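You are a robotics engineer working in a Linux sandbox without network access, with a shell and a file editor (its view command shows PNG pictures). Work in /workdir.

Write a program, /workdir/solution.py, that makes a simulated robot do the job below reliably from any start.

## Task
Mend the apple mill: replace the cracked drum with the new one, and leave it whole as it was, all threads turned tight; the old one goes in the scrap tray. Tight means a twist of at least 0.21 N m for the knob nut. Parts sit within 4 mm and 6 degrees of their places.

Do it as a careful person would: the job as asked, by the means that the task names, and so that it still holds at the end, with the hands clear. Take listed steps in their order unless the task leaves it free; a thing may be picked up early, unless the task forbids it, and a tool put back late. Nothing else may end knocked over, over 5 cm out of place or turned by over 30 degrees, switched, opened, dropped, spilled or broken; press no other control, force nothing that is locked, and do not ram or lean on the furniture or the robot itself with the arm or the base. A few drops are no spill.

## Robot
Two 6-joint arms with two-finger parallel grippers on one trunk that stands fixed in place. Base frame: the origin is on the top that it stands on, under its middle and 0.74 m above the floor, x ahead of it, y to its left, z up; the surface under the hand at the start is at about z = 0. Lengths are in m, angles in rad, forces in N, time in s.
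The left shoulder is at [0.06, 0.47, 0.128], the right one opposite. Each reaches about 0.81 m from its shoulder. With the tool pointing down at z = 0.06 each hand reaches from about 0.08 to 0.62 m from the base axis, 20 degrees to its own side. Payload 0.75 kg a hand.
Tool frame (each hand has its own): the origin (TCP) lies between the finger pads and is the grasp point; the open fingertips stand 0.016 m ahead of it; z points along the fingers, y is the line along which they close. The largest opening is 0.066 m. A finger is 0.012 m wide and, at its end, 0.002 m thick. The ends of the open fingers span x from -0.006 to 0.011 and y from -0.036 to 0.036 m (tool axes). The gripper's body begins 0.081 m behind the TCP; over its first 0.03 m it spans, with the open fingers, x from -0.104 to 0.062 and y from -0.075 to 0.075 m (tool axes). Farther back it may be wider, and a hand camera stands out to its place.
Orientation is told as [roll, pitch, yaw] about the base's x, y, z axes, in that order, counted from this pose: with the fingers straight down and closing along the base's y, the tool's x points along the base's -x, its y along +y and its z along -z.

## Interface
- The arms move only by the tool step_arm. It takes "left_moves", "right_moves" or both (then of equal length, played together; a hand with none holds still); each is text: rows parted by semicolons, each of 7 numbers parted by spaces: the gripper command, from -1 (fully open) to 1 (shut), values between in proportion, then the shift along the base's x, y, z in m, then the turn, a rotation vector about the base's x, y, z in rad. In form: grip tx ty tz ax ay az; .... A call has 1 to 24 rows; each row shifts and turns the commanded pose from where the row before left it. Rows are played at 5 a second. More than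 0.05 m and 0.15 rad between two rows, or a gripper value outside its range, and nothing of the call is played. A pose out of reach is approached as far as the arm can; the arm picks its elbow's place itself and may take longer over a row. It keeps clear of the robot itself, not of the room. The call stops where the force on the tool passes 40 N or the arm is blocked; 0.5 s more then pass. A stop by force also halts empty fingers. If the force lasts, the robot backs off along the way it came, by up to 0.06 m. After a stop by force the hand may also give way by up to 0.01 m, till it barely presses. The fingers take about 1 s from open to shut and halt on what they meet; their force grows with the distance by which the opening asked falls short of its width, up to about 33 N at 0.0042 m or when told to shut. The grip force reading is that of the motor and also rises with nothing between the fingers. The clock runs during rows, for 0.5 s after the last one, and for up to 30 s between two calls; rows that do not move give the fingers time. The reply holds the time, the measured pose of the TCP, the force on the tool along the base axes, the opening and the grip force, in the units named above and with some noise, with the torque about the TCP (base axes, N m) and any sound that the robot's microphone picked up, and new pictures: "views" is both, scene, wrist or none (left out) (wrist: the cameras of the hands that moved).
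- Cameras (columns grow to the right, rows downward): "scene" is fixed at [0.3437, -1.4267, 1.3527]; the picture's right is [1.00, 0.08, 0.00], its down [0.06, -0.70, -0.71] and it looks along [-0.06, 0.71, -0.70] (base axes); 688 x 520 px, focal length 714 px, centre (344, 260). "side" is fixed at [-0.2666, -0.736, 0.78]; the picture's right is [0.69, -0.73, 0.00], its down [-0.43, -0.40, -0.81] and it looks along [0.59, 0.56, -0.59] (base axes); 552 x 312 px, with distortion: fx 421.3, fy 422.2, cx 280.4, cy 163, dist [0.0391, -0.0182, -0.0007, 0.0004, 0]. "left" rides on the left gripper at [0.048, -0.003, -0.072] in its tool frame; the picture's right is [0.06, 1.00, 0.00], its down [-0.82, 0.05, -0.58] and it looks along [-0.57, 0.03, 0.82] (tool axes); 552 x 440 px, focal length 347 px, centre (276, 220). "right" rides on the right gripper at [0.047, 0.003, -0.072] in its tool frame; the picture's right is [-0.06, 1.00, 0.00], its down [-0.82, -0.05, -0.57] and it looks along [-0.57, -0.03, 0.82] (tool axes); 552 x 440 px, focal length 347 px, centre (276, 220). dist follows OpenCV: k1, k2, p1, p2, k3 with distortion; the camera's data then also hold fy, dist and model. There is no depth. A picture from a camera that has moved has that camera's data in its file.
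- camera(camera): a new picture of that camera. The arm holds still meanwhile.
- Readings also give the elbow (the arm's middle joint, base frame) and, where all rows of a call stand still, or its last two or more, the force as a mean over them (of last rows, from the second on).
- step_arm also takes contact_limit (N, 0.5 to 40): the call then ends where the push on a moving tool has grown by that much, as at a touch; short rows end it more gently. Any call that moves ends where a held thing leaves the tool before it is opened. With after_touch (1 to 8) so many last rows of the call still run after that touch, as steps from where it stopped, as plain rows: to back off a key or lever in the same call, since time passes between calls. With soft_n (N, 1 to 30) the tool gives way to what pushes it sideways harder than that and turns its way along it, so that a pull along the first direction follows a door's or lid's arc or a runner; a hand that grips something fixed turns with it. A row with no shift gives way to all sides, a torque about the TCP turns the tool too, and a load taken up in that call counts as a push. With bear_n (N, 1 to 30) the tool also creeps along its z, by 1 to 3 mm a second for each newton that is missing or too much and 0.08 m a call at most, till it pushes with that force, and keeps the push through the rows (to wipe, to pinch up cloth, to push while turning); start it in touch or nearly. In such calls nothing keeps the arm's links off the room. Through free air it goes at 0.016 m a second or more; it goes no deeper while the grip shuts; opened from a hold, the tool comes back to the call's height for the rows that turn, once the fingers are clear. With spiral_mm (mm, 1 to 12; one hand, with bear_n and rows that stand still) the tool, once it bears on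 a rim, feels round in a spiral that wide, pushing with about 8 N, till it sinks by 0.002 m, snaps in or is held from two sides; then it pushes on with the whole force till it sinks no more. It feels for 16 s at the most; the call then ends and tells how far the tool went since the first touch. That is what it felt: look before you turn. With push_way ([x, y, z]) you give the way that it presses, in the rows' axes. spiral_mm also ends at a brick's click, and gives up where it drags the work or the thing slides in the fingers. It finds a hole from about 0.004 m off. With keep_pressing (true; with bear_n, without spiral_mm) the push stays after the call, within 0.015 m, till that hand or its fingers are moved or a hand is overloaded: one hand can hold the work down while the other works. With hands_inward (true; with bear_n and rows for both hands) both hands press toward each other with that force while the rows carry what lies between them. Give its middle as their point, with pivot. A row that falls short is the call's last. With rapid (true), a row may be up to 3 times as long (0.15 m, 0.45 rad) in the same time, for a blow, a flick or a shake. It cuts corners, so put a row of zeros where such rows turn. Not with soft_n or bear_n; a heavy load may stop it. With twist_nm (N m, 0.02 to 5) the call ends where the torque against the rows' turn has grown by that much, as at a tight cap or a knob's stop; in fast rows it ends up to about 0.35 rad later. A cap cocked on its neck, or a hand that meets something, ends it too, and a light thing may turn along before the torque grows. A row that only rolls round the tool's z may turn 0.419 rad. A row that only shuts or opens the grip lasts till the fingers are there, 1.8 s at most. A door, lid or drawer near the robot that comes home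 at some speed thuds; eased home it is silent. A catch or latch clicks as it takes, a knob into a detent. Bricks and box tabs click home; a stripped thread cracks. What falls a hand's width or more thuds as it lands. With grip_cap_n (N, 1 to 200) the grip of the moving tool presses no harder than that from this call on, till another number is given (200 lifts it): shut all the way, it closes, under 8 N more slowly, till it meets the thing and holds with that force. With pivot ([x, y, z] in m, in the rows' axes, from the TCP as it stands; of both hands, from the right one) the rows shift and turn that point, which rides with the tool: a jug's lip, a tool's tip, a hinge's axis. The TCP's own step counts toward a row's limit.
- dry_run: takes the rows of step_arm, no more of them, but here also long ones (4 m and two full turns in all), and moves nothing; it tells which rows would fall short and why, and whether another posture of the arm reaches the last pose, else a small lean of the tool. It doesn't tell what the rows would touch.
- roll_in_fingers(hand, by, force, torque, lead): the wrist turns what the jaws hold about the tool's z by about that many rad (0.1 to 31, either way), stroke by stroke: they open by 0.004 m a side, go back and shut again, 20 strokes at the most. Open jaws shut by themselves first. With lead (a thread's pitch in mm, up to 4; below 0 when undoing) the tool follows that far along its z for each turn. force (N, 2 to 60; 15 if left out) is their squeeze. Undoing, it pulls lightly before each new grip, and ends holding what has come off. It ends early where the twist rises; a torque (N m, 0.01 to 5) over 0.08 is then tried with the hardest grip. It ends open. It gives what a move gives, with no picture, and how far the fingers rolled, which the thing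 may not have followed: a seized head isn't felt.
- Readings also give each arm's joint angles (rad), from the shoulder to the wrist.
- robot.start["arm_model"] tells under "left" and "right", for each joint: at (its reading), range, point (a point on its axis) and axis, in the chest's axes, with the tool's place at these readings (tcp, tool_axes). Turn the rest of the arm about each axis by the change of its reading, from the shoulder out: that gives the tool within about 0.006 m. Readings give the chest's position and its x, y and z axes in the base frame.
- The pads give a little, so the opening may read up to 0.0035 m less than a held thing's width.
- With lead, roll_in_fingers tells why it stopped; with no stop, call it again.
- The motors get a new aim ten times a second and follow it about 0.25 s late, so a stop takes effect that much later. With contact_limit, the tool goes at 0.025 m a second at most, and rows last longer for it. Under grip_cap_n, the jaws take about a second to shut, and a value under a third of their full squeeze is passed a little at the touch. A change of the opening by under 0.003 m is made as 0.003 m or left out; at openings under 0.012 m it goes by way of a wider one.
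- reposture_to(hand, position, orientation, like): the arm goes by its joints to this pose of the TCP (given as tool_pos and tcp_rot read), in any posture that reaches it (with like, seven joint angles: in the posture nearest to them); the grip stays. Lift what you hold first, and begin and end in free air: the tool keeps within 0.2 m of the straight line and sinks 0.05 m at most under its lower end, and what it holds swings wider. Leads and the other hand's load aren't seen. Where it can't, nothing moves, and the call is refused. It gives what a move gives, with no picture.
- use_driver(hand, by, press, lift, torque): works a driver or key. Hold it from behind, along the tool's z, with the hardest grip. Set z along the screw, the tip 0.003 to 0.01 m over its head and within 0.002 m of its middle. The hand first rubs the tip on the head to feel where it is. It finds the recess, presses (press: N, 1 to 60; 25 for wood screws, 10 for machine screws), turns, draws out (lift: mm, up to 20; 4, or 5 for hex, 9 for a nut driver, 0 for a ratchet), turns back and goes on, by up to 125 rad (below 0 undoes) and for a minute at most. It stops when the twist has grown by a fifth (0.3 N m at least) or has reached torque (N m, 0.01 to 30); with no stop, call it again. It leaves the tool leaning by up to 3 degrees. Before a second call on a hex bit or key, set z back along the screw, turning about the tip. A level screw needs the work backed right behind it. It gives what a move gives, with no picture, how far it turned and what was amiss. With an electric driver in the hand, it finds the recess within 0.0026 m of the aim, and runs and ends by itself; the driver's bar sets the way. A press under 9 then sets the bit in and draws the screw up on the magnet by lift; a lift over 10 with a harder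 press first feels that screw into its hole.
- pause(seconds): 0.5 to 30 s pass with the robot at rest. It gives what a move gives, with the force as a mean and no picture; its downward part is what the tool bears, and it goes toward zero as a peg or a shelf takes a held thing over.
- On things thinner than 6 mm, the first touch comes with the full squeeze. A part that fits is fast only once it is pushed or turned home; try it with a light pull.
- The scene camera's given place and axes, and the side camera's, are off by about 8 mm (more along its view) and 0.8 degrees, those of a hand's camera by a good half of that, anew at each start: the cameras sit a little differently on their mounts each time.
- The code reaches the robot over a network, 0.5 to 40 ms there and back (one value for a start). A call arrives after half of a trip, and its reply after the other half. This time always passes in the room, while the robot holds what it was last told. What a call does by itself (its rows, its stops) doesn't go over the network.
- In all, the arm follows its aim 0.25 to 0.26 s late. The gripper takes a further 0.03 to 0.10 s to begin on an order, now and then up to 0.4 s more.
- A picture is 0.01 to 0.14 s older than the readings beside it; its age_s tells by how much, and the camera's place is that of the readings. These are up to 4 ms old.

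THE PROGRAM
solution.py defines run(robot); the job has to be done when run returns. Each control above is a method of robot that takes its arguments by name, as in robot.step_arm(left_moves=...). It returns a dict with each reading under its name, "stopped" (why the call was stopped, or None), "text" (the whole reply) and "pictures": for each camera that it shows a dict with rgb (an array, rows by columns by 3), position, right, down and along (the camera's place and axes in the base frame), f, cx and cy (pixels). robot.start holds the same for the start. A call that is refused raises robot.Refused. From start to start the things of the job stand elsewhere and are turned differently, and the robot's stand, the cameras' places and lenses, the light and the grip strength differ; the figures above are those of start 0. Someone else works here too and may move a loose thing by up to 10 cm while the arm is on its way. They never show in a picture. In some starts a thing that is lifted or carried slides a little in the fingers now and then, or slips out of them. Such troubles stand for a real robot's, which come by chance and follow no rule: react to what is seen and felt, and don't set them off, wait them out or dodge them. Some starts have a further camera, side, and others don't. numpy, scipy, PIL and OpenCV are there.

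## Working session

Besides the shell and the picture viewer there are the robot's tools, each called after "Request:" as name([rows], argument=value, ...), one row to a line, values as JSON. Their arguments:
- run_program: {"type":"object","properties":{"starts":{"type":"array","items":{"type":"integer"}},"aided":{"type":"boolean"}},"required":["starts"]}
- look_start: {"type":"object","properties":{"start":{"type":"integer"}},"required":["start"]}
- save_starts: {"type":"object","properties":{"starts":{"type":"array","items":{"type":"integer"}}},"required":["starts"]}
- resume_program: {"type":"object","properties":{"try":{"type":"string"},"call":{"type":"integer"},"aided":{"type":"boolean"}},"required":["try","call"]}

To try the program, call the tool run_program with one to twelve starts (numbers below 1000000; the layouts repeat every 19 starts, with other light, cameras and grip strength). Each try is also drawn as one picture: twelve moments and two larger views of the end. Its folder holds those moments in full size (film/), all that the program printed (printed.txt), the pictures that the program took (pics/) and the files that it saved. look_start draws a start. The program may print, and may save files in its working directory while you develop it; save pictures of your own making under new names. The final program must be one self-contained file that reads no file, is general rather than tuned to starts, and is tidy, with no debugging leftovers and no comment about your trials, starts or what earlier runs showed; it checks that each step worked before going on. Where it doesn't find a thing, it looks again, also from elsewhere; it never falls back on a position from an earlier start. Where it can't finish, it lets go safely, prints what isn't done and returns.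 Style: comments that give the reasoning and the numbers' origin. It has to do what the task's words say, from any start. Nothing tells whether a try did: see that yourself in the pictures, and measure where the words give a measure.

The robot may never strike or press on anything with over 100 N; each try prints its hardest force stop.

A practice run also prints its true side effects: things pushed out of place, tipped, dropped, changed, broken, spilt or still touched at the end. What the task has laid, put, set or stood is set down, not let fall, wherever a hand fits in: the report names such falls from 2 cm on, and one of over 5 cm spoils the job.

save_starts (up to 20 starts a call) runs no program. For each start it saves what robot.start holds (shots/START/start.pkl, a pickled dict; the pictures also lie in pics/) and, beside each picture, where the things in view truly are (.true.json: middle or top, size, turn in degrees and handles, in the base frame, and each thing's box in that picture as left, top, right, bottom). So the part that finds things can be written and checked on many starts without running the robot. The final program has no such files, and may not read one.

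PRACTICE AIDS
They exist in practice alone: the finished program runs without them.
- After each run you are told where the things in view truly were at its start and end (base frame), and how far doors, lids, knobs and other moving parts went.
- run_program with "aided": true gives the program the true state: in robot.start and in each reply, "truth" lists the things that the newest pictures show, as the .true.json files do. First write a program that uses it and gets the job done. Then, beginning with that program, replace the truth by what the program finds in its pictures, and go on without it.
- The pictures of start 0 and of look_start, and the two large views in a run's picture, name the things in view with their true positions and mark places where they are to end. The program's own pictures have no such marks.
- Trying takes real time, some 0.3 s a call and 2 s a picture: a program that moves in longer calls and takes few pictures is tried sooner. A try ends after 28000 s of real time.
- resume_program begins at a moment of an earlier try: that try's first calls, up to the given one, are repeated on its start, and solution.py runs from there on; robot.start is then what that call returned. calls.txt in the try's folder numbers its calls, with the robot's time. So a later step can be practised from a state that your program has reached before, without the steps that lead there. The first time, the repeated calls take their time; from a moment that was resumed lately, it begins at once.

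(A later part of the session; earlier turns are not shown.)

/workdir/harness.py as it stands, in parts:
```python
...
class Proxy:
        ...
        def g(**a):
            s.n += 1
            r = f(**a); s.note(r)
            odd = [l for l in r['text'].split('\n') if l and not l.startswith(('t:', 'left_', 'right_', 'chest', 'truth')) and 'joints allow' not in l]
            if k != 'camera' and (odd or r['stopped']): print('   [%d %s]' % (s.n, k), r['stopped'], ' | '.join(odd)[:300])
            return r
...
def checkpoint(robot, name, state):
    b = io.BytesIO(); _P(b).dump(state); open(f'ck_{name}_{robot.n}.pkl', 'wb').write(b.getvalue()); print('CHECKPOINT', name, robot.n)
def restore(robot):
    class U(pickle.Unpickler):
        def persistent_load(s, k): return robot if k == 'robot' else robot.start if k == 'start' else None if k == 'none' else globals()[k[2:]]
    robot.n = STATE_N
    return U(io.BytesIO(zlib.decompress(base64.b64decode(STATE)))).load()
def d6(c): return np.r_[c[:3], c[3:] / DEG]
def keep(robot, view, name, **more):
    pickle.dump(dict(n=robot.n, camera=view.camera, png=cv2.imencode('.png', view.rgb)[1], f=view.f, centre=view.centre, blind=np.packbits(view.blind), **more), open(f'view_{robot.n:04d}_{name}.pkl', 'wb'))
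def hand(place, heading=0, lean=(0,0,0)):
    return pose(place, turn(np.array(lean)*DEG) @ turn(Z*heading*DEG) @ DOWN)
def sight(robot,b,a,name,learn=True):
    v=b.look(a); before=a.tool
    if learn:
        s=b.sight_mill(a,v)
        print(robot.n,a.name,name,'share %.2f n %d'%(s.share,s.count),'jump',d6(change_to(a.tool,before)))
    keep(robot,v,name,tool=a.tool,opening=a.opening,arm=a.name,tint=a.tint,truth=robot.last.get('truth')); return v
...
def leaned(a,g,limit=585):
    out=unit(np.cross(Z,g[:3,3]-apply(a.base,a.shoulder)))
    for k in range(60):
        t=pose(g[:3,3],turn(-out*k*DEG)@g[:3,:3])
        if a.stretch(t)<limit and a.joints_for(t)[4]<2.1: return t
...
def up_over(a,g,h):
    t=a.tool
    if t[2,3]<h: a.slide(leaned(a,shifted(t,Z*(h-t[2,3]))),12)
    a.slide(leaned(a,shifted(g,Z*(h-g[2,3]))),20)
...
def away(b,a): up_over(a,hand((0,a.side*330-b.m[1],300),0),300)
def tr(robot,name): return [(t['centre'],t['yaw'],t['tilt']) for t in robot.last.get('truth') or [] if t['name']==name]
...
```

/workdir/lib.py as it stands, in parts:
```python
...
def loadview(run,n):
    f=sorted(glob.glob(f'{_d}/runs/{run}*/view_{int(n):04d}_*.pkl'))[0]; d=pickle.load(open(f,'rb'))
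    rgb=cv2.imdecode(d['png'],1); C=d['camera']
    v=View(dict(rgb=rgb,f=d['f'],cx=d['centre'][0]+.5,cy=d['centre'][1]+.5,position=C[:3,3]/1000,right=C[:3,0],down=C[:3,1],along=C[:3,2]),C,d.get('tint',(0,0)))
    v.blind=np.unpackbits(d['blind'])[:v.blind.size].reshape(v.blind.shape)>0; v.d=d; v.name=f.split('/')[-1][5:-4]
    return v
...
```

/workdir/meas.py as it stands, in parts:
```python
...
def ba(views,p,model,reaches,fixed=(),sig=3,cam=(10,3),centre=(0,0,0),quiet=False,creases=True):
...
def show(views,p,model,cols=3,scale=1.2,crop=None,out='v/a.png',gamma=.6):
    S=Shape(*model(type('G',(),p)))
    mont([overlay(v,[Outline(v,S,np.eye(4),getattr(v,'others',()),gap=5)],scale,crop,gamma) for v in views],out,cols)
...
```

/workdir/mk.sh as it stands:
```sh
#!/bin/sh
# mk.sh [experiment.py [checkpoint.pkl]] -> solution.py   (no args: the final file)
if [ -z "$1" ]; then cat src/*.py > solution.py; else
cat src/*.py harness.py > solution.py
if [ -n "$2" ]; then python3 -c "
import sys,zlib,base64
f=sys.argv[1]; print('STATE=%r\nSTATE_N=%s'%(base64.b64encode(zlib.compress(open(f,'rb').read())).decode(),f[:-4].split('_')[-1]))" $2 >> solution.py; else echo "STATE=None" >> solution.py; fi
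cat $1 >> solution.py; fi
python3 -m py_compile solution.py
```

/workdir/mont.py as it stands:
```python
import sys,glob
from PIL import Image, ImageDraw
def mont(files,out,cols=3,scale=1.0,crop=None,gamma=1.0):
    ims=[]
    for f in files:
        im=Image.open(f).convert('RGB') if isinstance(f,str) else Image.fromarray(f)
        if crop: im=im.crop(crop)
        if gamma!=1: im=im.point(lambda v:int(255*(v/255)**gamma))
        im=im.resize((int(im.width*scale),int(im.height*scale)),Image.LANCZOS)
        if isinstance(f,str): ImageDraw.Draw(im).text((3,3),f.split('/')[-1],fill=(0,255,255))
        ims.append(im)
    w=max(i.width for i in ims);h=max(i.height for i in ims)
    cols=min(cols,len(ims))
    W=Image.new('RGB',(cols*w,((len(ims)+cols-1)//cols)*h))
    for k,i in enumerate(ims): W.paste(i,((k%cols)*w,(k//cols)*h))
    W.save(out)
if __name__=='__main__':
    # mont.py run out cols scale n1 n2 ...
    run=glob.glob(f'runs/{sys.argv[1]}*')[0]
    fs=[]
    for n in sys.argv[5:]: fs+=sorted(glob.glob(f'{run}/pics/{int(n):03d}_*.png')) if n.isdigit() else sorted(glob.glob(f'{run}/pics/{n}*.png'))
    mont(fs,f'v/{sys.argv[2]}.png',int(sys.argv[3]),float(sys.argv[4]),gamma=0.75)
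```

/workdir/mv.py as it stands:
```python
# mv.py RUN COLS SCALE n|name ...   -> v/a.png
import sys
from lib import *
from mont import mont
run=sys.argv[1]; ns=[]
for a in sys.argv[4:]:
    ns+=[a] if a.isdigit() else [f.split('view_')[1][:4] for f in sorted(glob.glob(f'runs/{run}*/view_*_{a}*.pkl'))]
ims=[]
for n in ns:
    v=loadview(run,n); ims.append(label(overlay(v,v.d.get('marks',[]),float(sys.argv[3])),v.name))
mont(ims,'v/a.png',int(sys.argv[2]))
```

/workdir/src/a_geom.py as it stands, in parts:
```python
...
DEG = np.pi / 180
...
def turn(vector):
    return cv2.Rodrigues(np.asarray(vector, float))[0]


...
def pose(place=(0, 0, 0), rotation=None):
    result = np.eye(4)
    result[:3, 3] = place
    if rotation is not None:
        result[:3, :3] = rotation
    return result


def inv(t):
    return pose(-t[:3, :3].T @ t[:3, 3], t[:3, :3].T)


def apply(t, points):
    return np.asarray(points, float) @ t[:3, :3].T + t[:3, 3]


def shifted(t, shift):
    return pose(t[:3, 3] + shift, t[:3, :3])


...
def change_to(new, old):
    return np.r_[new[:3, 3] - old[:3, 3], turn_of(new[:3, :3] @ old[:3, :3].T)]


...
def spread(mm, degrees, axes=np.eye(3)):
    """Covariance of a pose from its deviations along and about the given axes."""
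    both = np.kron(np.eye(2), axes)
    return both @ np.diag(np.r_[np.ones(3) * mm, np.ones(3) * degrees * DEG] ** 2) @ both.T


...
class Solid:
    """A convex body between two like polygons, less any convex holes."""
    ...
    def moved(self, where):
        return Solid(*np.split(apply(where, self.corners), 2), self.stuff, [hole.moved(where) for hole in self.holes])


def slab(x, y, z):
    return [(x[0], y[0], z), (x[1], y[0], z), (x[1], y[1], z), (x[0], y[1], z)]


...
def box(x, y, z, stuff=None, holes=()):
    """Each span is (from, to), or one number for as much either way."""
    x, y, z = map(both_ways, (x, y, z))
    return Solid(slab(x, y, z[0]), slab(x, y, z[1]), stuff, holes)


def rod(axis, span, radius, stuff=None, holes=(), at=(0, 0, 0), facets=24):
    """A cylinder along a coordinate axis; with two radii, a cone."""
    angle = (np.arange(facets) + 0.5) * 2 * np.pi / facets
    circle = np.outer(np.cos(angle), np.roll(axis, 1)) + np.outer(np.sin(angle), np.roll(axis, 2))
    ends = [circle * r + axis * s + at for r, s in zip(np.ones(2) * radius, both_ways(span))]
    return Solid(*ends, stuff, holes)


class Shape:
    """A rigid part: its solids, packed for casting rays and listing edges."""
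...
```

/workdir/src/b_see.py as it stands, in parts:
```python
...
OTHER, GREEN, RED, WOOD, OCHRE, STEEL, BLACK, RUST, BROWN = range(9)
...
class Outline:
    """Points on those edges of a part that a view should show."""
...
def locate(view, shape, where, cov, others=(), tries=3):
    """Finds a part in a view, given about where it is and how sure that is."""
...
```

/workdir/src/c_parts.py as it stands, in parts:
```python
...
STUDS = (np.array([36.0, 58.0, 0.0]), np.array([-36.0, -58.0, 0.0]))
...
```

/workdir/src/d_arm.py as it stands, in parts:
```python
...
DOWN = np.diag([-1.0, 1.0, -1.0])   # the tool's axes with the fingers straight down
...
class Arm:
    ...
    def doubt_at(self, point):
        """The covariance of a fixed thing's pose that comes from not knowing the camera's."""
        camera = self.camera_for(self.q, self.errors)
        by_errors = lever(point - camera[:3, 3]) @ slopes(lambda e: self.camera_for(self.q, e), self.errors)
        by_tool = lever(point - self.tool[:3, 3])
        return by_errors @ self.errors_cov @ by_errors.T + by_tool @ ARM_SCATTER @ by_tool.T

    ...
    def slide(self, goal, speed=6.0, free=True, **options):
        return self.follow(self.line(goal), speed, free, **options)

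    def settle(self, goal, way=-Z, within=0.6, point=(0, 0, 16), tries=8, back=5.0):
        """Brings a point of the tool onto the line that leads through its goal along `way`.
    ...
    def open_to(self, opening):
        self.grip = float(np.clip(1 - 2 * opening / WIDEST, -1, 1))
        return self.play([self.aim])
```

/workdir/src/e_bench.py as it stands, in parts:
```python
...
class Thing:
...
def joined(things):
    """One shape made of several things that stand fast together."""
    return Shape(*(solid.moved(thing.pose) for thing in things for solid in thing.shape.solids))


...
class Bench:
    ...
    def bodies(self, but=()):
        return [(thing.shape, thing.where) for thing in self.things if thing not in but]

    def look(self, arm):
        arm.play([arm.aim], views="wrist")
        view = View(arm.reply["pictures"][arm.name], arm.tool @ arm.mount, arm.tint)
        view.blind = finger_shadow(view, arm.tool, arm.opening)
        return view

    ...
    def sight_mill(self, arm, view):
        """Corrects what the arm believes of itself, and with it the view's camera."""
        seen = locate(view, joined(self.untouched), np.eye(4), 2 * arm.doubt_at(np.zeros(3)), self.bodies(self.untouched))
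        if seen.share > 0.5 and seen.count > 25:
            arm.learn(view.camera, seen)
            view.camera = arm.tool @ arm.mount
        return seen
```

View /workdir/v/a.png

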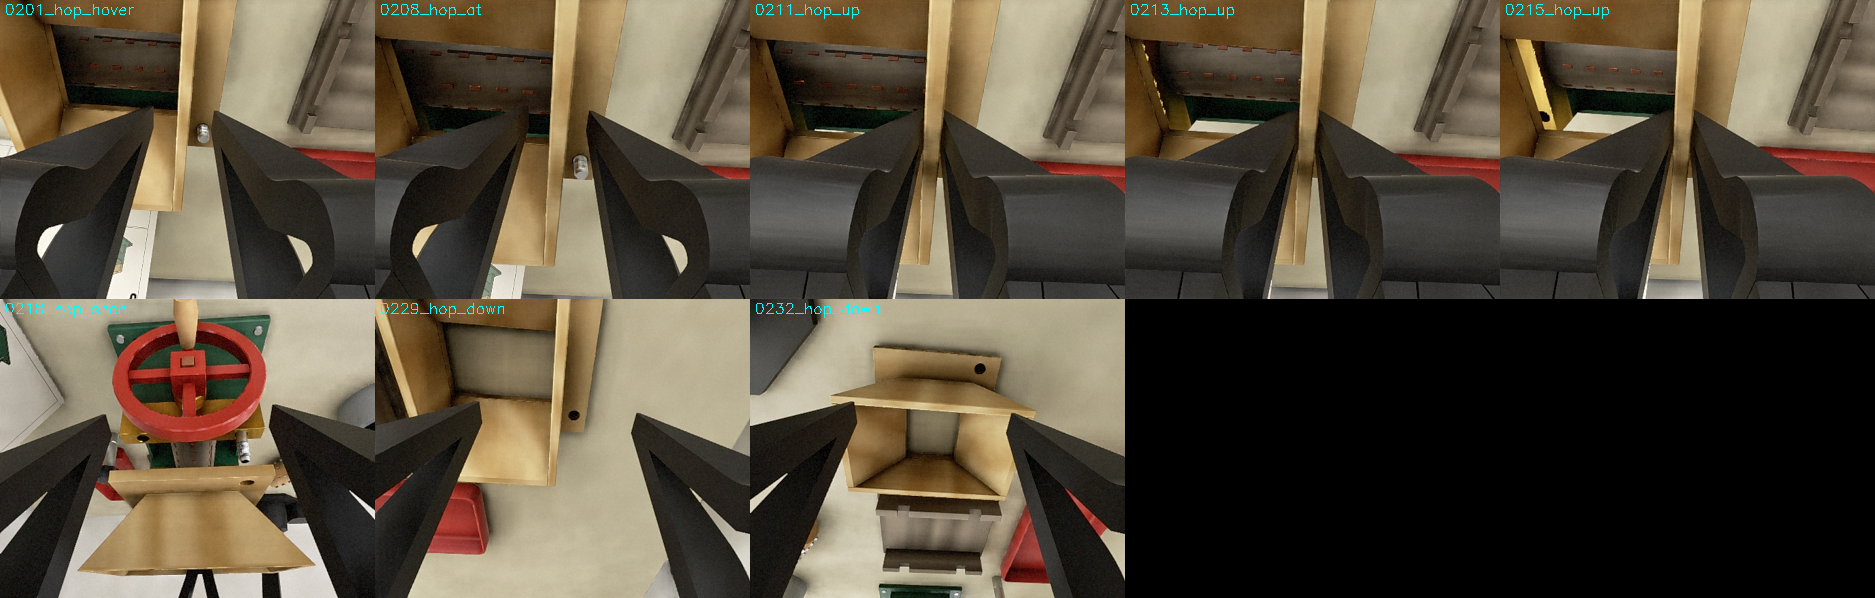

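```bash
cd /workdir && cat > m5.py <<'E'
from meas import *
def hop(g):
    inside = Solid(slab((-g.i0, g.i0), (-g.iy, g.iy), g.t), slab((-g.i1, g.i1), (-g.iy, g.iy), g.h))
    return [box(g.px, g.py, (0, g.t), WOOD, [box(g.i0, g.iy, (0, g.t))]+[rod(Z,(0,g.t),g.r,at=s) for s in STUDS]),
                 Solid(slab((-g.o0, g.o0), (-g.oy, g.oy), g.t), slab((-g.o1, g.o1), (-g.oy, g.oy), g.h), WOOD, [inside])]
p=dict(px=52,py=68,t=8,h=56,i0=26,i1=66,iy=40,o0=32,o1=72,oy=45.7,r=4.7)
S=Shape(*hop(type('G',(),p)))
V=[]
for run,n,w in (('014',108,(0,0,118)),('014',195,(0,0,118)),('015',201,(0,0,118)),('015',208,(0,0,118)),('015',218,(0,0,150)),('015',229,(1,407,0)),('015',232,(1,407,0)),('014',32,(0,0,118)),('014',112,(0,0,118)),('019',428,(1,407,0))):
    v=loadview(run,n); P=pose(w)
    s=locate(v,S,P,spread(4 if n!=218 else 10,1.5)); print(n,round(s.share,2),d6(change_to(s.pose,P)))
    v.camera=inv(s.pose)@v.camera; V.append(v)
p=ba(V,p,hop,[7,5,3,3],sig=2)
show(V,p,hop,5,.69)
E
python3 m5.py
```

```text
108 0.76 [-0.11 -0.09 -0.03 -0.07  0.19  0.29]
195 0.77 [ 0.21  0.03 -1.09  0.96 -0.09  0.22]
201 0.75 [ 0.    0.    0.01 -0.   -0.04  0.01]
208 0.75 [ 0.03 -0.31  0.11 -0.11  0.14  0.01]
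218 0.76 [ 0.87 -0.22 -1.89  0.2  -0.16  0.07]
229 0.76 [-0.19 -0.48  0.76 -0.24  0.53 -0.61]
232 0.66 [ 0.64 -0.23  0.43 -0.02 -0.17 -0.48]
32 0.65 [ 0.02 -0.01  0.01  0.03 -0.03  0.03]
112 0.64 [-0.08  0.23  0.18  0.21 -0.12  0.11]
428 0.82 [ 0.93  0.61  3.62  1.26 -0.7  -0.67]
inl 0.76 rms 0.4
px=51.80 py=67.87 t=7.67 h=55.62 i0=25.94 i1=66.07 iy=39.99 o0=31.32 o1=71.44 oy=45.72 r=4.69
```

View /workdir/v/a.png

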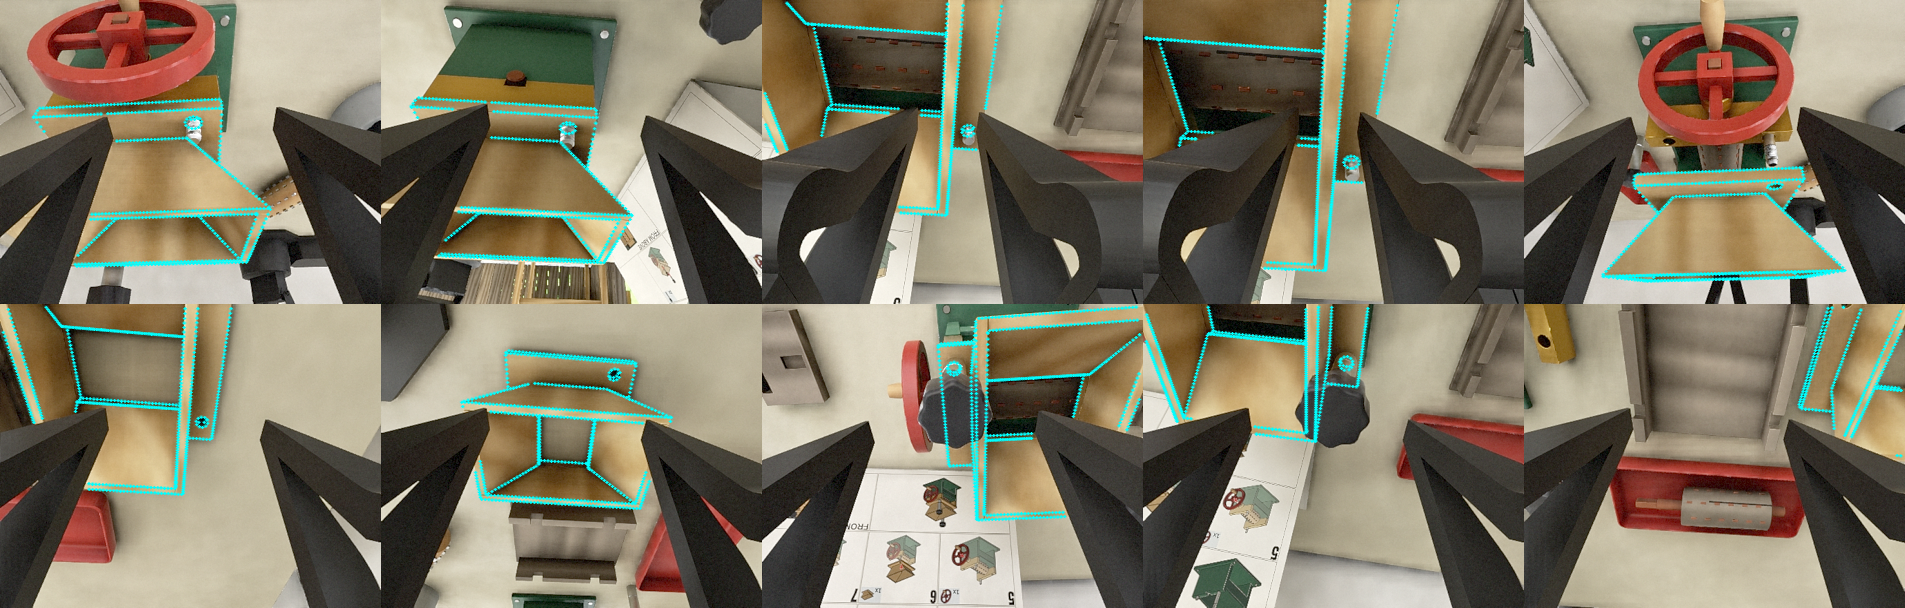

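```bash
cd /workdir && cat > m6.py <<'E'
from meas import *
from mont import mont
G=lambda p:type('G',(),p)
def wheel(g):
    return [rod(Y, g.t, g.R, RED, [rod(Y, g.t, g.r, facets=32)], facets=32),
                 box(g.hub, (-g.h0,g.h1), g.hub, RED, [box(g.sq, (-g.h0,g.h1), g.sq)]),
                 box((-41, -g.hub), g.st, g.sw, RED), box((g.hub, 41), g.st, g.sw, RED),
                 box(g.sw, g.st, (-41, -g.hub), RED), box(g.sw, g.st, (g.hub, 41), RED),
                 rod(Y, (-25, -g.t), (7.8, 5.5), WOOD, at=(0, 0, -45), facets=16),
                 rod(Y, (-36, -25), (6.5, 7.8), WOOD, at=(0, 0, -45), facets=16)]
p=dict(t=5.7,R=49.9,r=40.1,hub=11,h0=9.8,h1=9.8,sq=4.4,st=2.8,sw=4)
S=Shape(*wheel(G(p))); V=[]
for run,n,w in (('014',108,(0,-91.2,90)),('015',218,(0,-91.2,90)),('016',252,(0,-91.2,90)),('016',269,(0,-123,90)),('017',288,(-25,-297,54.7)),('017',292,(-25,-297,54.7)),('017',297,(-25,-297,54.7)),('016',262,None)):
    v=loadview(run,n); P=pose(w) if w else v.d['tool']@inv(pose((-2,0,49),DOWN))
    s=locate(v,S,P,spread(4,2)); print(n,round(s.share,2),d6(change_to(s.pose,P)))
    v.camera=inv(s.pose)@v.camera; V.append(v)
p=ba(V,p,wheel,[7,5,3,3],sig=2,fixed=('R',))
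show(V,p,wheel,4,.86,out='v/b.png')
def ring(g): return [rod(Y,g.t,g.R,OCHRE,[rod(Y,g.t,g.r)])]
p=dict(t=6,R=12,r=7); S=Shape(*ring(G(p))); V=[]
grasp=pose((0,0,0),turn(X*20*DEG)@turn(Z*90*DEG)@DOWN)@pose((1,0,-11))
for run,n,w in (('017',301,(0,-72.6,89)),('017',306,(0,-72.6,89)),('017',313,None),('017',317,None)):
    v=loadview(run,n); P=pose(w) if w else v.d['tool']@inv(grasp)
    s=locate(v,S,P,spread(2,2)); print(n,round(s.share,2),d6(change_to(s.pose,P)))
    v.camera=inv(s.pose)@v.camera; V.append(v)
p=ba(V,p,ring,[7,5,3,3],sig=2,cam=(.7,1))
show(V,p,ring,4,1.72,crop=(140,60,416,280))
from PIL import Image
a=np.array(Image.open('v/a.png'));b=np.array(Image.open('v/b.png'));w=min(a.shape[1],b.shape[1]);Image.fromarray(np.vstack([a[:,:w],b[:,:w]])).save('v/a.png')
E
python3 m6.py
```

```text
108 0.65 [ 0.   -0.28 -0.32 -0.61  0.57  0.29]
218 0.64 [-0.1   0.08 -0.65 -0.72  0.03  0.12]
252 0.75 [-0.35  0.26  1.93 -0.06 -3.88  0.29]
269 0.49 [-0.6  -4.09 -1.83  1.04  0.04 -0.57]
288 0.76 [-0.3   5.79 -0.91  0.33 -4.08  0.56]
292 0.66 [-0.27  5.49 -0.95  0.78 -0.41  0.24]
297 0.64 [-0.9   6.06 -0.59 -0.69 -0.24 -0.05]
262 0.72 [-0.37 -0.32  3.41 -0.53 -2.39 -0.1 ]
inl 0.71 rms 0.49
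t=5.36 r=39.97 hub=10.93 h0=9.86 h1=9.66 sq=4.43 st=2.57 sw=3.87
301 0.49 [ 0.33  0.02  0.47 -0.91 -0.03 -0.16]
306 0.5 [ 0.34  0.17  0.22 -1.39  0.15  0.12]
313 0.43 [ 0.06 -0.24  2.48 -0.8  -0.13 -0.5 ]
317 0.57 [-0.1  -0.13  2.34  0.02  0.28 -1.37]
inl 0.67 rms 0.39
t=5.81 R=12.07 r=6.55
```

View /workdir/v/a.png

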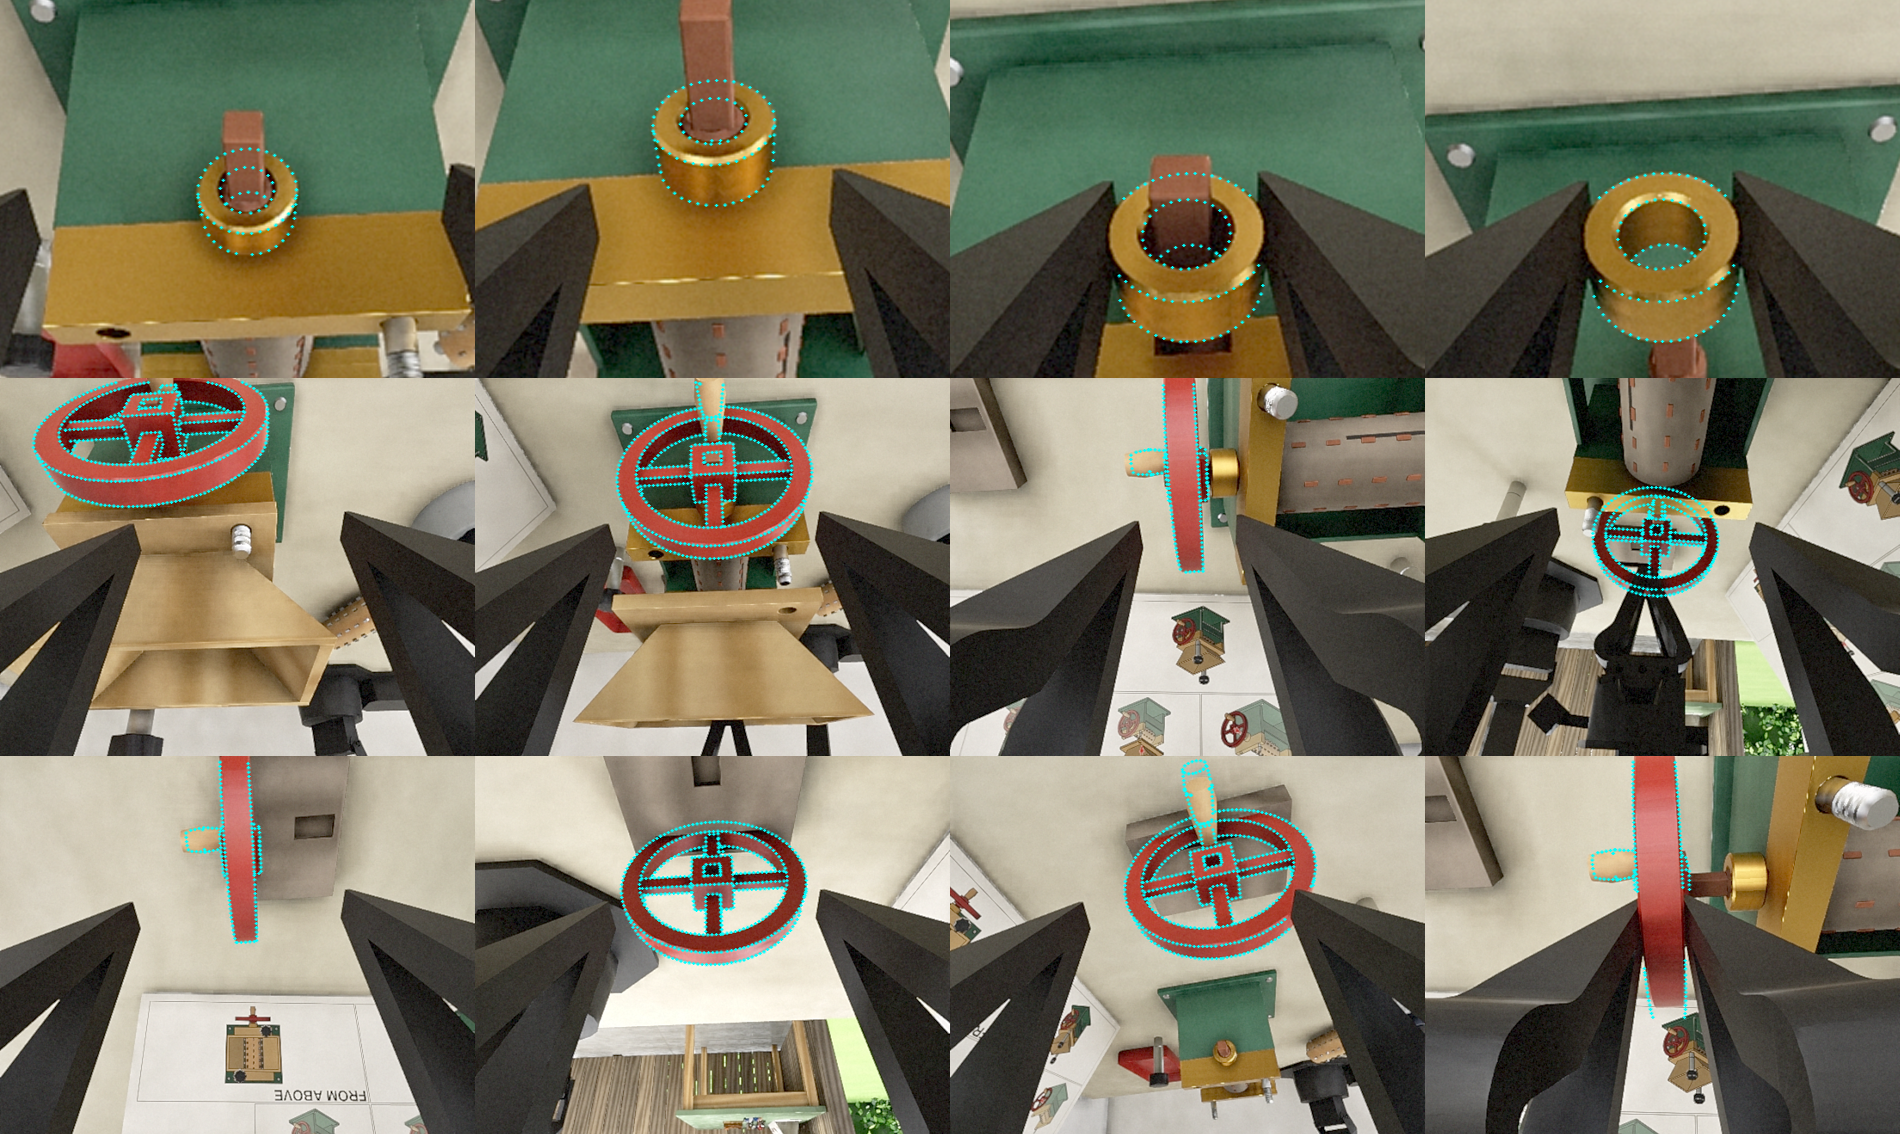

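```bash
cd /workdir
cat > src/c_parts.py <<'E'


# ------------------------------------------------------------------ the things
# All poses are in the mill's frame: its origin is on the table under the hopper's
# middle, z is up, and the handwheel is on the -y side.  The sizes were measured by
# fitting these shapes to close pictures; they are good to about 0.3 mm.

AXLE_Z = 90.0
STUDS = (np.array([36.0, 58.0, 0.0]), np.array([-36.0, -58.0, 0.0]))
STUD_TOP = 140.2


def frame_shape():
    solids = [box(74.7, 74.6, (0, 7.3), GREEN)]
    for y in ((-63.8, -52.1), (52.1, 63.8)):
        solids.append(box(52.85, y, (7.3, AXLE_Z), GREEN, [box(6.5, y, (84, AXLE_Z))]))
    for x in ((-52.85, -49.5), (49.5, 52.85)):
        solids.append(box(x, 52.1, (50.8, 77.4), GREEN))
    for x, y in itertools.product((-65.1, 65.1), (-64.1, 64.1)):
        solids.append(rod(Z, (7.3, 9), 3.4, STEEL, at=(x, y, 0), facets=12))
    # Each side wall has a long stud and, opposite it, a short peg.
    for stud in STUDS:
        for at, top, radius in ((stud, STUD_TOP, 4), (stud * (-1, 1, 1), 101.6, 2.6)):
            solids.append(rod(Z, (AXLE_Z, top - 1.2), radius, STEEL, at=at, facets=16))
            solids.append(rod(Z, (top - 1.2, top), (radius, radius - 1), STEEL, at=at, facets=16))
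    return Shape(*solids)


def drum_shape(body, metal, tooth_top):
    """About the middle of its body; the square end is at -y.  Every other row of teeth
    is set off along the axle, so the teeth tell how the square is turned."""
    teeth = [box(1.2, (y - 3, y + 3), (21.8, tooth_top), metal).moved(pose(rotation=turn(Y * row * np.pi / 4)))
             for row in range(8) for y in np.arange(-2.5, 3) * 15 + (-3.5 if row % 2 else 2.5)]
    return Shape(rod(Y, 48.4, 22.3, body, facets=32), rod(Y, (-79.4, 68.5), 5.9, metal),
                 box(3.95, (-102.8, -79.4), 3.95, metal), *teeth)


def hopper_shape():
    """About the middle of its underside."""
    inside = Solid(slab((-26, 26), (-40, 40), 7.7), slab((-66, 66), (-40, 40), 55.6))
    holes = [box(26, 40, (0, 7.7))] + [rod(Z, (0, 7.7), 4.7, at=stud, facets=16) for stud in STUDS]
    return Shape(box(51.8, 67.9, (0, 7.7), WOOD, holes),
                 Solid(slab((-31.3, 31.3), (-45.7, 45.7), 7.7), slab((-71.4, 71.4), (-45.7, 45.7), 55.6), WOOD, [inside]))


def wheel_shape():
    """About the middle of its hub; the crank handle hangs at the bottom."""
    spoke = box((10.9, 41), 2.6, 3.9, RED)
    return Shape(rod(Y, 5.5, 49.9, RED, [rod(Y, 5.5, 40, facets=32)], facets=32),
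                 box(10.9, 9.8, 10.9, RED, [box(4.45, 9.8, 4.45)]),
                 *(spoke.moved(pose(rotation=turn(Y * k * np.pi / 2))) for k in range(4)),
                 rod(Y, (-25, -5.5), (7.8, 5.5), WOOD, at=(0, 0, -45), facets=16),
                 rod(Y, (-36, -25), (6.5, 7.8), WOOD, at=(0, 0, -45), facets=16))


def stand_shape():
    rails = [box(69.7, y, (4, 36), BROWN, [box(x, y, (29, 36)) for x in ((-46.6, -33.4), (33.4, 46.6))])
             for y in ((-64.3, -54.5), (54.5, 64.3))]
    return Shape(box(75, 69, (0, 4), BROWN), *rails)


FRAME = frame_shape()
HOPPER = hopper_shape()
WHEEL = wheel_shape()
CAP = Shape(box(51.5, 6.85, (0, 28), OCHRE,
                [box(6.8, 6.85, (0, 6.6))] + [rod(Z, (0, 28), 4.75, at=(x, 0, 0), facets=16) for x in (-36, 36)]))
RING = Shape(rod(Y, 5.85, 12, OCHRE, [rod(Y, 5.85, 6.7)]))
NUT = Shape(rod(Z, (0, 62.4), 8, STEEL), rod(Z, (62.4, 80), 15.4, BLACK))
OLD_DRUM, NEW_DRUM = drum_shape(BROWN, RUST, 22.6), drum_shape(WOOD, STEEL, 25)
STAND = stand_shape()
TRAY = Shape(box(50, 115, (0, 25), RED, [box(45, 110, (4, 25))]))
BLOCK = Shape(box(50, 37, (0, 18), BROWN, [box(34, (-33.9, -21.2), (4, 18)), box(7, (7.3, 32.2), (14.6, 18))]))


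def fingers(opening, back=-24.0):
    """The two fingers in the tool's frame, from their tips to `back`."""
    share = (15.8 - back) / 39.2
    x = (-1.4 - 13.7 * share, 8.6 + 7.8 * share)
    sides = ((opening / 2 + 0.15, opening / 2 + 1.65), (opening / 2 + 0.15 + 3.7 * share, opening / 2 + 1.65 + 17.1 * share))
    return Shape(*(Solid(slab((-1.4, 8.6), np.multiply(sides[0], s), 15.8), slab(x, np.multiply(sides[1], s), back), BLACK)
                   for s in (-1, 1)), creases=False)
E
cat >> harness.py <<'E'
def spot_loose(robot,b,a,th,own,name,mill=False):
    v=b.look(a)
    if mill: s=b.sight_mill(a,v); print('  mill %.2f n %d'%(s.share,s.count))
    s=locate(v,th.shape,th.pose,own+2*a.doubt_at(th.pose[:3,3]),b.bodies([th])); print(robot.n,name,'share %.2f n %d'%(s.share,s.count),d6(change_to(s.pose,th.pose))); th.pose=s.pose
    keep(robot,v,name,tool=a.tool,opening=a.opening,arm=a.name,tint=a.tint,marks=[Outline(v,th.shape,th.pose,b.bodies([th]),gap=6).pixels])
def both(robot,b,a,th,name,own,eye=None):
    eye=eye or a; v=b.look(eye); before=eye.tool; m=b.sight_mill(eye,v); w=th.where
    s=locate(v,th.shape,w,own,b.bodies([th])); th.pose=inv(a.tool)@s.pose
    print(robot.n,name,'mill %.2f/%d'%(m.share,m.count),d6(change_to(eye.tool,before)),'held %.2f/%d'%(s.share,s.count),d6(change_to(s.pose,w)),'sd',np.round(d6(np.sqrt(np.diag(s.cov))),2).tolist())
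    keep(robot,v,name,tool=eye.tool,opening=eye.opening,arm=eye.name,tint=eye.tint,held=s.pose,marks=[Outline(v,th.shape,s.pose,b.bodies([th]),gap=6).pixels,Outline(v,joined(b.untouched),np.eye(4),b.bodies(b.untouched),gap=6).pixels])
def grab(robot,b,a,th,grasp,opening,name,h,own=spread((2,2,.5),(.3,.3,2))):
    g=th.pose@grasp; up_over(a,shifted(g,Z*45),h); a.open_to(66); a.slide(leaned(a,shifted(g,Z*45),592),8); spot_loose(robot,b,a,th,own,name+'_hover')
    g=th.pose@grasp; a.open_to(opening); a.slide(shifted(g,Z*15),6); spot_loose(robot,b,a,th,own/4,name+'_near'); g=th.pose@grasp
    a.slide(g,4); a.settle(g,-Z,.7); th.pose=inv(a.tool)@th.pose; th.holder=a; a.open_to(0); print(name,a.trace,'width',a.opening)
def let_go(a,th,opening): th.pose=th.where; th.holder=None; a.open_to(opening)
def put(robot,b,a,th,seat,way,depth,name,own,off=(0,0,0),point=(0,0,0),over=4,eye=None,within=.35):
    for back in (depth+12,depth+3,depth+3):
        g=shifted(seat,-way*back+off)@inv(th.pose)
        if back>depth+10: a.slide(g,6)
        else: a.slide(g,3); a.settle(g,way,within,apply(th.pose,point),back=4); print('  ',a.trace)
        both(robot,b,a,th,name,own)
        if eye: both(robot,b,a,th,name+'_eye',own,eye)
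        own=own/3; print('   off seat',d6(change_to(th.where,seat)))
    g=shifted(seat,-way*(depth+3)+off)@inv(th.pose); a.settle(g,way,within,apply(th.pose,point),back=4)
    for d in (depth-4,-over):
        st=a.slide(shifted(seat,-way*d+off)@inv(th.pose),2,free=False); print('  in',d,d6(change_to(th.where,seat)),a.force,st)
        if st: break
E
cat > exp5.py <<'E'
def run(robot):
    robot=Proxy(robot); b=restore(robot); L,R=b.arms
    for a in b.arms: a.marks=a.marks[:6]
    new=Thing('new drum',NEW_DRUM,pose((64-255,204,23.5),turn(Z*-34*DEG))@pose((0,17.2,0))); b.things.append(new); b.new=new
    a=L; grab(robot,b,a,new,hand((0,0,9),-90),66,'new',120)
    a.slide(shifted(a.tool,Z*120),10); seat=pose(Z*90)
    a.slide(shifted(seat,Z*70)@inv(new.pose),12)
    put(robot,b,a,new,seat,-Z,6,'drum',spread(1,(1,3,1)),over=3)
    let_go(a,new,62); a.slide(shifted(a.tool,Z*60),6); a.open_to(66); spot_loose(robot,b,a,new,spread(1,(1,4,1)),'drum_in',True); print(tr(robot,'new drum'),d6(change_to(new.pose,seat)))
    checkpoint(robot,'drum',b)
    for a,k,gx,gz in ((L,0,23.6,36),(R,1,-16.4,36)):
        cap=b.caps[k]; grab(robot,b,a,cap,hand((gx,0,gz)),30,'cap',200)
        seat=pose((0,STUDS[k][1],90)); a.slide(shifted(a.tool,Z*160),10); a.slide(leaned(a,shifted(seat,Z*65)@inv(cap.pose),594),12)
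        put(robot,b,a,cap,seat,-Z,50,'cap',spread((2,.3,2),(.5,1.5,.5)),point=(STUDS[k][0],0,0),over=3)
        let_go(a,cap,26); a.slide(shifted(a.tool,Z*50),6); a.open_to(66); spot_loose(robot,b,a,cap,spread(1,1),'cap_in',True); print(tr(robot,'bearing cap'),d6(change_to(cap.pose,seat)))
        away(b,a)
    checkpoint(robot,'capsin',b)
E
./mk.sh exp5.py runs/019_start8/ck_empty_423.pkl
```

```text
(no output)
```

Request:
resume_program(try="019_start8", call=423, aided=true)

```text
start 8: the program ran to its end; ended at 1033 s after 114 calls; force stops 0; side effects: none; picture: runs/020_start8/film.png
truly, at the start (base frame, m): new drum middle [0.064, 0.144, 0.024], turned -124.0 degrees; spacer ring middle [0.255, -0.133, 0.089], turned 90.0 degrees; handwheel middle [0.255, -0.164, 0.09], turned 90.0 degrees; bearing cap middle [0.255, -0.002, 0.104], turned -90.0 degrees; bearing cap middle [0.255, -0.118, 0.104], turned -90.0 degrees; wooden hopper middle [0.255, -0.06, 0.146], turned -90.0 degrees; knob nut middle [0.291, -0.002, 0.166], turned -90.0 degrees; knob nut middle [0.219, -0.118, 0.166], turned -90.0 degrees; cracked drum middle [0.255, -0.077, 0.09], turned -90.0 degrees; scrap tray inside top [0.43, 0.2, 0.004], turned -90.0 degrees; drum stand middle [0.27, 0.19, 0.018], turned -90.0 degrees; leaflet middle [0.495, -0.257, 0.133], turned -95.0 degrees; scrap tray middle [0.43, 0.2, 0.013], turned -90.0 degrees; slotted block middle [0.23, -0.322, 0.009], turned -90.0 degrees
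truly, at the end (base frame, m): new drum middle [0.255, -0.079, 0.09], turned -90.0 degrees; spacer ring middle [0.23, -0.305, 0.027], turned -180.0 degrees; handwheel middle [0.23, -0.37, 0.054], turned 89.0 degrees; bearing cap middle [0.255, -0.002, 0.104], turned -90.0 degrees; bearing cap middle [0.255, -0.118, 0.104], turned -90.0 degrees; wooden hopper middle [0.256, 0.347, 0.028], turned -90.0 degrees; knob nut middle [0.385, 0.05, 0.04], turned 134.0 degrees; knob nut middle [0.103, -0.23, 0.04], turned -4.0 degrees; cracked drum middle [0.428, 0.2, 0.027], turned -90.0 degrees; scrap tray inside top [0.43, 0.2, 0.004], turned -90.0 degrees; slotted block middle [0.23, -0.326, 0.009], turned -90.0 degrees; drum stand middle [0.27, 0.19, 0.018], turned -90.0 degrees; leaflet middle [0.495, -0.257, 0.133], turned -95.0 degrees; scrap tray middle [0.43, 0.2, 0.013], turned -90.0 degrees
90.0, 24)] [ 1.9 -0.2 18.2 -1.8  9.8  0.4]
CHECKPOINT drum 456
461 cap_hover share 0.88 n 114 [ 0.2 -0.8  0.7 -0.   0.  -0.7]
464 cap_near share 0.94 n 160 [-0.6  0.   0.5  0.   0.   0. ]
cap ['0.1/1.0/0.2'] width 13.700000000000001
470 cap mill 0.79/88 [ 0.5  0.2  0.1 -0.1  0.   0.1] held 0.93/137 [ 0.8  0.1  0.6 -0.1 -1.1 -0.1] sd [0.34, 0.19, 0.4, 0.39, 0.56, 0.08]
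   off seat [ 1.4 -1.4 57.9 -0.1 -0.7  0.1]
   ['0.5/0.9/0.1w', '1.5/0.1/0.4w', '0.9/0.5/0.3w', '0.2/0.8/0.2']
475 cap mill 0.71/86 [-0.1 -0.  -0.1  0.  -0.  -0.1] held 0.91/135 [ 0.3  0.  -0.1  0.   0.3 -0. ] sd [0.33, 0.11, 0.38, 0.23, 0.51, 0.08]
   off seat [ 0.1 -0.2 53.9 -0.2  0.4 -0.1]
   ['0.9/-0.9/0.1w', '1.5/-0.7/0.1w', '0.7/-0.5/0.5w', '0.8/-0.2/0.5w', '1.1/-0.6/0.6w', '1.6/-0.3/0.3']
483 cap mill 0.78/85 [ 0.1  0.   0.1 -0.   0.1  0. ] held 0.91/133 [-0.1  0.  -0.1 -0.  -0.1 -0.1] sd [0.29, 0.07, 0.32, 0.13, 0.39, 0.07]
   off seat [-1.   0.2 56.2 -0.2 -0.3 -0. ]
  in 46 [-0.8 -0.6 45.6 -0.1 -0.  -0.1] [  5.1 -12.5   1.2] None
  in -3 [ 0.1 -0.5  7.1 -1.2 -0.5 -0.1] [ 0.3 -1.3  0.3] None
  mill 0.79 n 148
492 cap_in share 0.81 n 100 [-2.3 -0.3 -2.1  0.   1.3  0.2]
[([0.255, -0.002, 0.104], -90.0, 0), ([0.116, -0.161, 0.014], -90.0, 0)] [-2.2 -0.9  4.9 -1.2  0.8  0.1]
498 cap_hover share 0.83 n 137 [ 0.6 -0.6 -0.2 -0.   0.3 -0. ]
501 cap_near share 0.81 n 151 [ 0.6  0.3 -0.   0.1 -0.   0. ]
cap ['0.0/0.4/0.1'] width 13.700000000000001
507 cap mill 0.72/67 [-0.3  1.4  1.6 -0.2 -0.2 -0. ] held 0.74/134 [-1.6  0.1  0.5 -0.1  0.4 -0. ] sd [0.13, 0.16, 0.19, 0.33, 0.17, 0.06]
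   off seat [-1.3  3.9 64.7 -0.1 -0.1 -0.3]
   ['0.7/-0.5/0.2w', '0.2/-1.3/0.3']
510 cap mill 0.84/61 [-0.2  0.1 -0.2 -0.  -0.1  0. ] held 0.73/128 [ 0.  -0.   0.2 -0.   0.5 -0. ] sd [0.13, 0.1, 0.19, 0.21, 0.17, 0.06]
   off seat [-0.1 -0.2 51.4 -0.2  0.8  0. ]
   ['0.5/-1.5/0.2w', '0.5/-1.4/0.1w', '1.4/-1.3/0.2w', '0.6/-1.4/0.3w', '1.0/-1.4/0.5w', '1.0/-1.1/0.3w', '1.2/-1.1/0.3w', '1.0/-1.1/0.3w', '0.6/-0.9/0.5']
520 cap mill 0.81/46 [ 0.   0.5  0.1 -0.2 -0.  -0.1] held 0.73/128 [-0.   0.   0.  -0.   0.1  0. ] sd [0.13, 0.07, 0.18, 0.13, 0.16, 0.06]
   off seat [-0.1  0.9 52.4  0.2 -0.2 -0.2]
  in 46 [-0.9  0.  45.9  0.3 -0.2 -0.2] [1.6 1.9 0.7] None
  in -3 [ 0.1  0.4  1.7  0.8 -0.2 -0.2] [-0.8  0.7 11.8] None
  mill 0.85 n 115
535 cap_in share 0.65 n 103 [-0.9 -0.3 -0.2 -0.3  1.3  0.2]
[([0.255, -0.002, 0.104], -90.0, 0), ([0.255, -0.118, 0.104], -90.0, 0)] [-0.8  0.1  1.5  0.5  1.1 -0.1]
CHECKPOINT capsin 537
```

```bash
cd /workdir && cut -c1-230 runs/020_start8/printed.txt | head -20; python3 mv.py 020 4 0.86 new_near drum cap.pkl cap_in 0 2>/dev/null || true; ls runs/020_start8 | grep view_ | sed 's/view_//; s/.pkl//' | tr '\n' ' '
```

```text
427 new_hover share 0.73 n 393 [-0.8  0.2 -0.6  0.6 -0.5  0. ]
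430 new_near share 0.60 n 367 [-0.1  0.3  0.1  0.1 -0.  -0. ]
new ['0.5/-0.2/0.2'] width 46.300000000000004
437 drum mill 0.74/161 [ 1.2  0.2  2.2 -0.6  0.8 -0. ] held 0.63/333 [ 0.5  0.5  1.5 -0.2  0.  -0. ] sd [0.03, 0.04, 0.06, 0.06, 0.09, 0.03]
   off seat [ 2.6 -4.6 25.2 -1.2  0.6  0.1]
   ['2.0/9.3/1.0', '1.6/0.5/0.5', '0.2/1.3/0.2']
441 drum mill 0.74/190 [ 0.5  0.4 -0.2 -0.1  0.1 -0. ] held 0.63/394 [ 0.1  0.1  0.5 -3.7  0.  -0.1] sd [0.03, 0.04, 0.05, 0.07, 0.08, 0.03]
   off seat [ 0.4  0.4 10.6 -3.7  0.  -0.2]
   ['0.5/-2.0/0.4', '1.3/9.9/1.1', '0.4/-9.0/0.9']
446 drum mill 0.72/196 [-0.  -0.3  0.2  0.1 -0.1  0. ] held 0.63/403 [ 0.  -0.   0.2 -0.8  0.   0. ] sd [0.03, 0.04, 0.05, 0.07, 0.08, 0.03]
   off seat [ 0.1 -0.9 17.8 -1.5 -0.1  0.2]
  in 2 [-0.3 -2.3 14.  -1.5 -0.4  0.2] [ 0.7 -2.   0.1] None
  in -3 [ 1.9 -2.5 18.2 -2.  -0.9  0.1] [-2.4  5.6  0. ] None
  mill 0.76 n 373
456 drum_in share 0.19 n 96 [ 0.   2.3  0.   0.1 10.8  0.2]
[([0.255, -0.079, 0.09], -90.0, 24)] [ 1.9 -0.2 18.2 -1.8  9.8  0.4]
CHECKPOINT drum 456
461 cap_hover share 0.88 n 114 [ 0.2 -0.8  0.7 -0.   0.  -0.7]
464 cap_near share 0.94 n 160 [-0.6  0.   0.5  0.   0.   0. ]
cap ['0.1/1.0/0.2'] width 13.700000000000001
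0427_new_hover 0430_new_near 0437_drum 0441_drum 0446_drum 0456_drum_in 0461_cap_hover 0464_cap_near 0470_cap 0475_cap 0483_cap 0492_cap_in 0498_cap_hover 0501_cap_near 0507_cap 0510_cap 0520_cap 0535_cap_in 
```

```bash
cd /workdir && python3 mv.py 020 4 0.86 437 441 446 456 483 492 520 535
```

```text
(no output)
```

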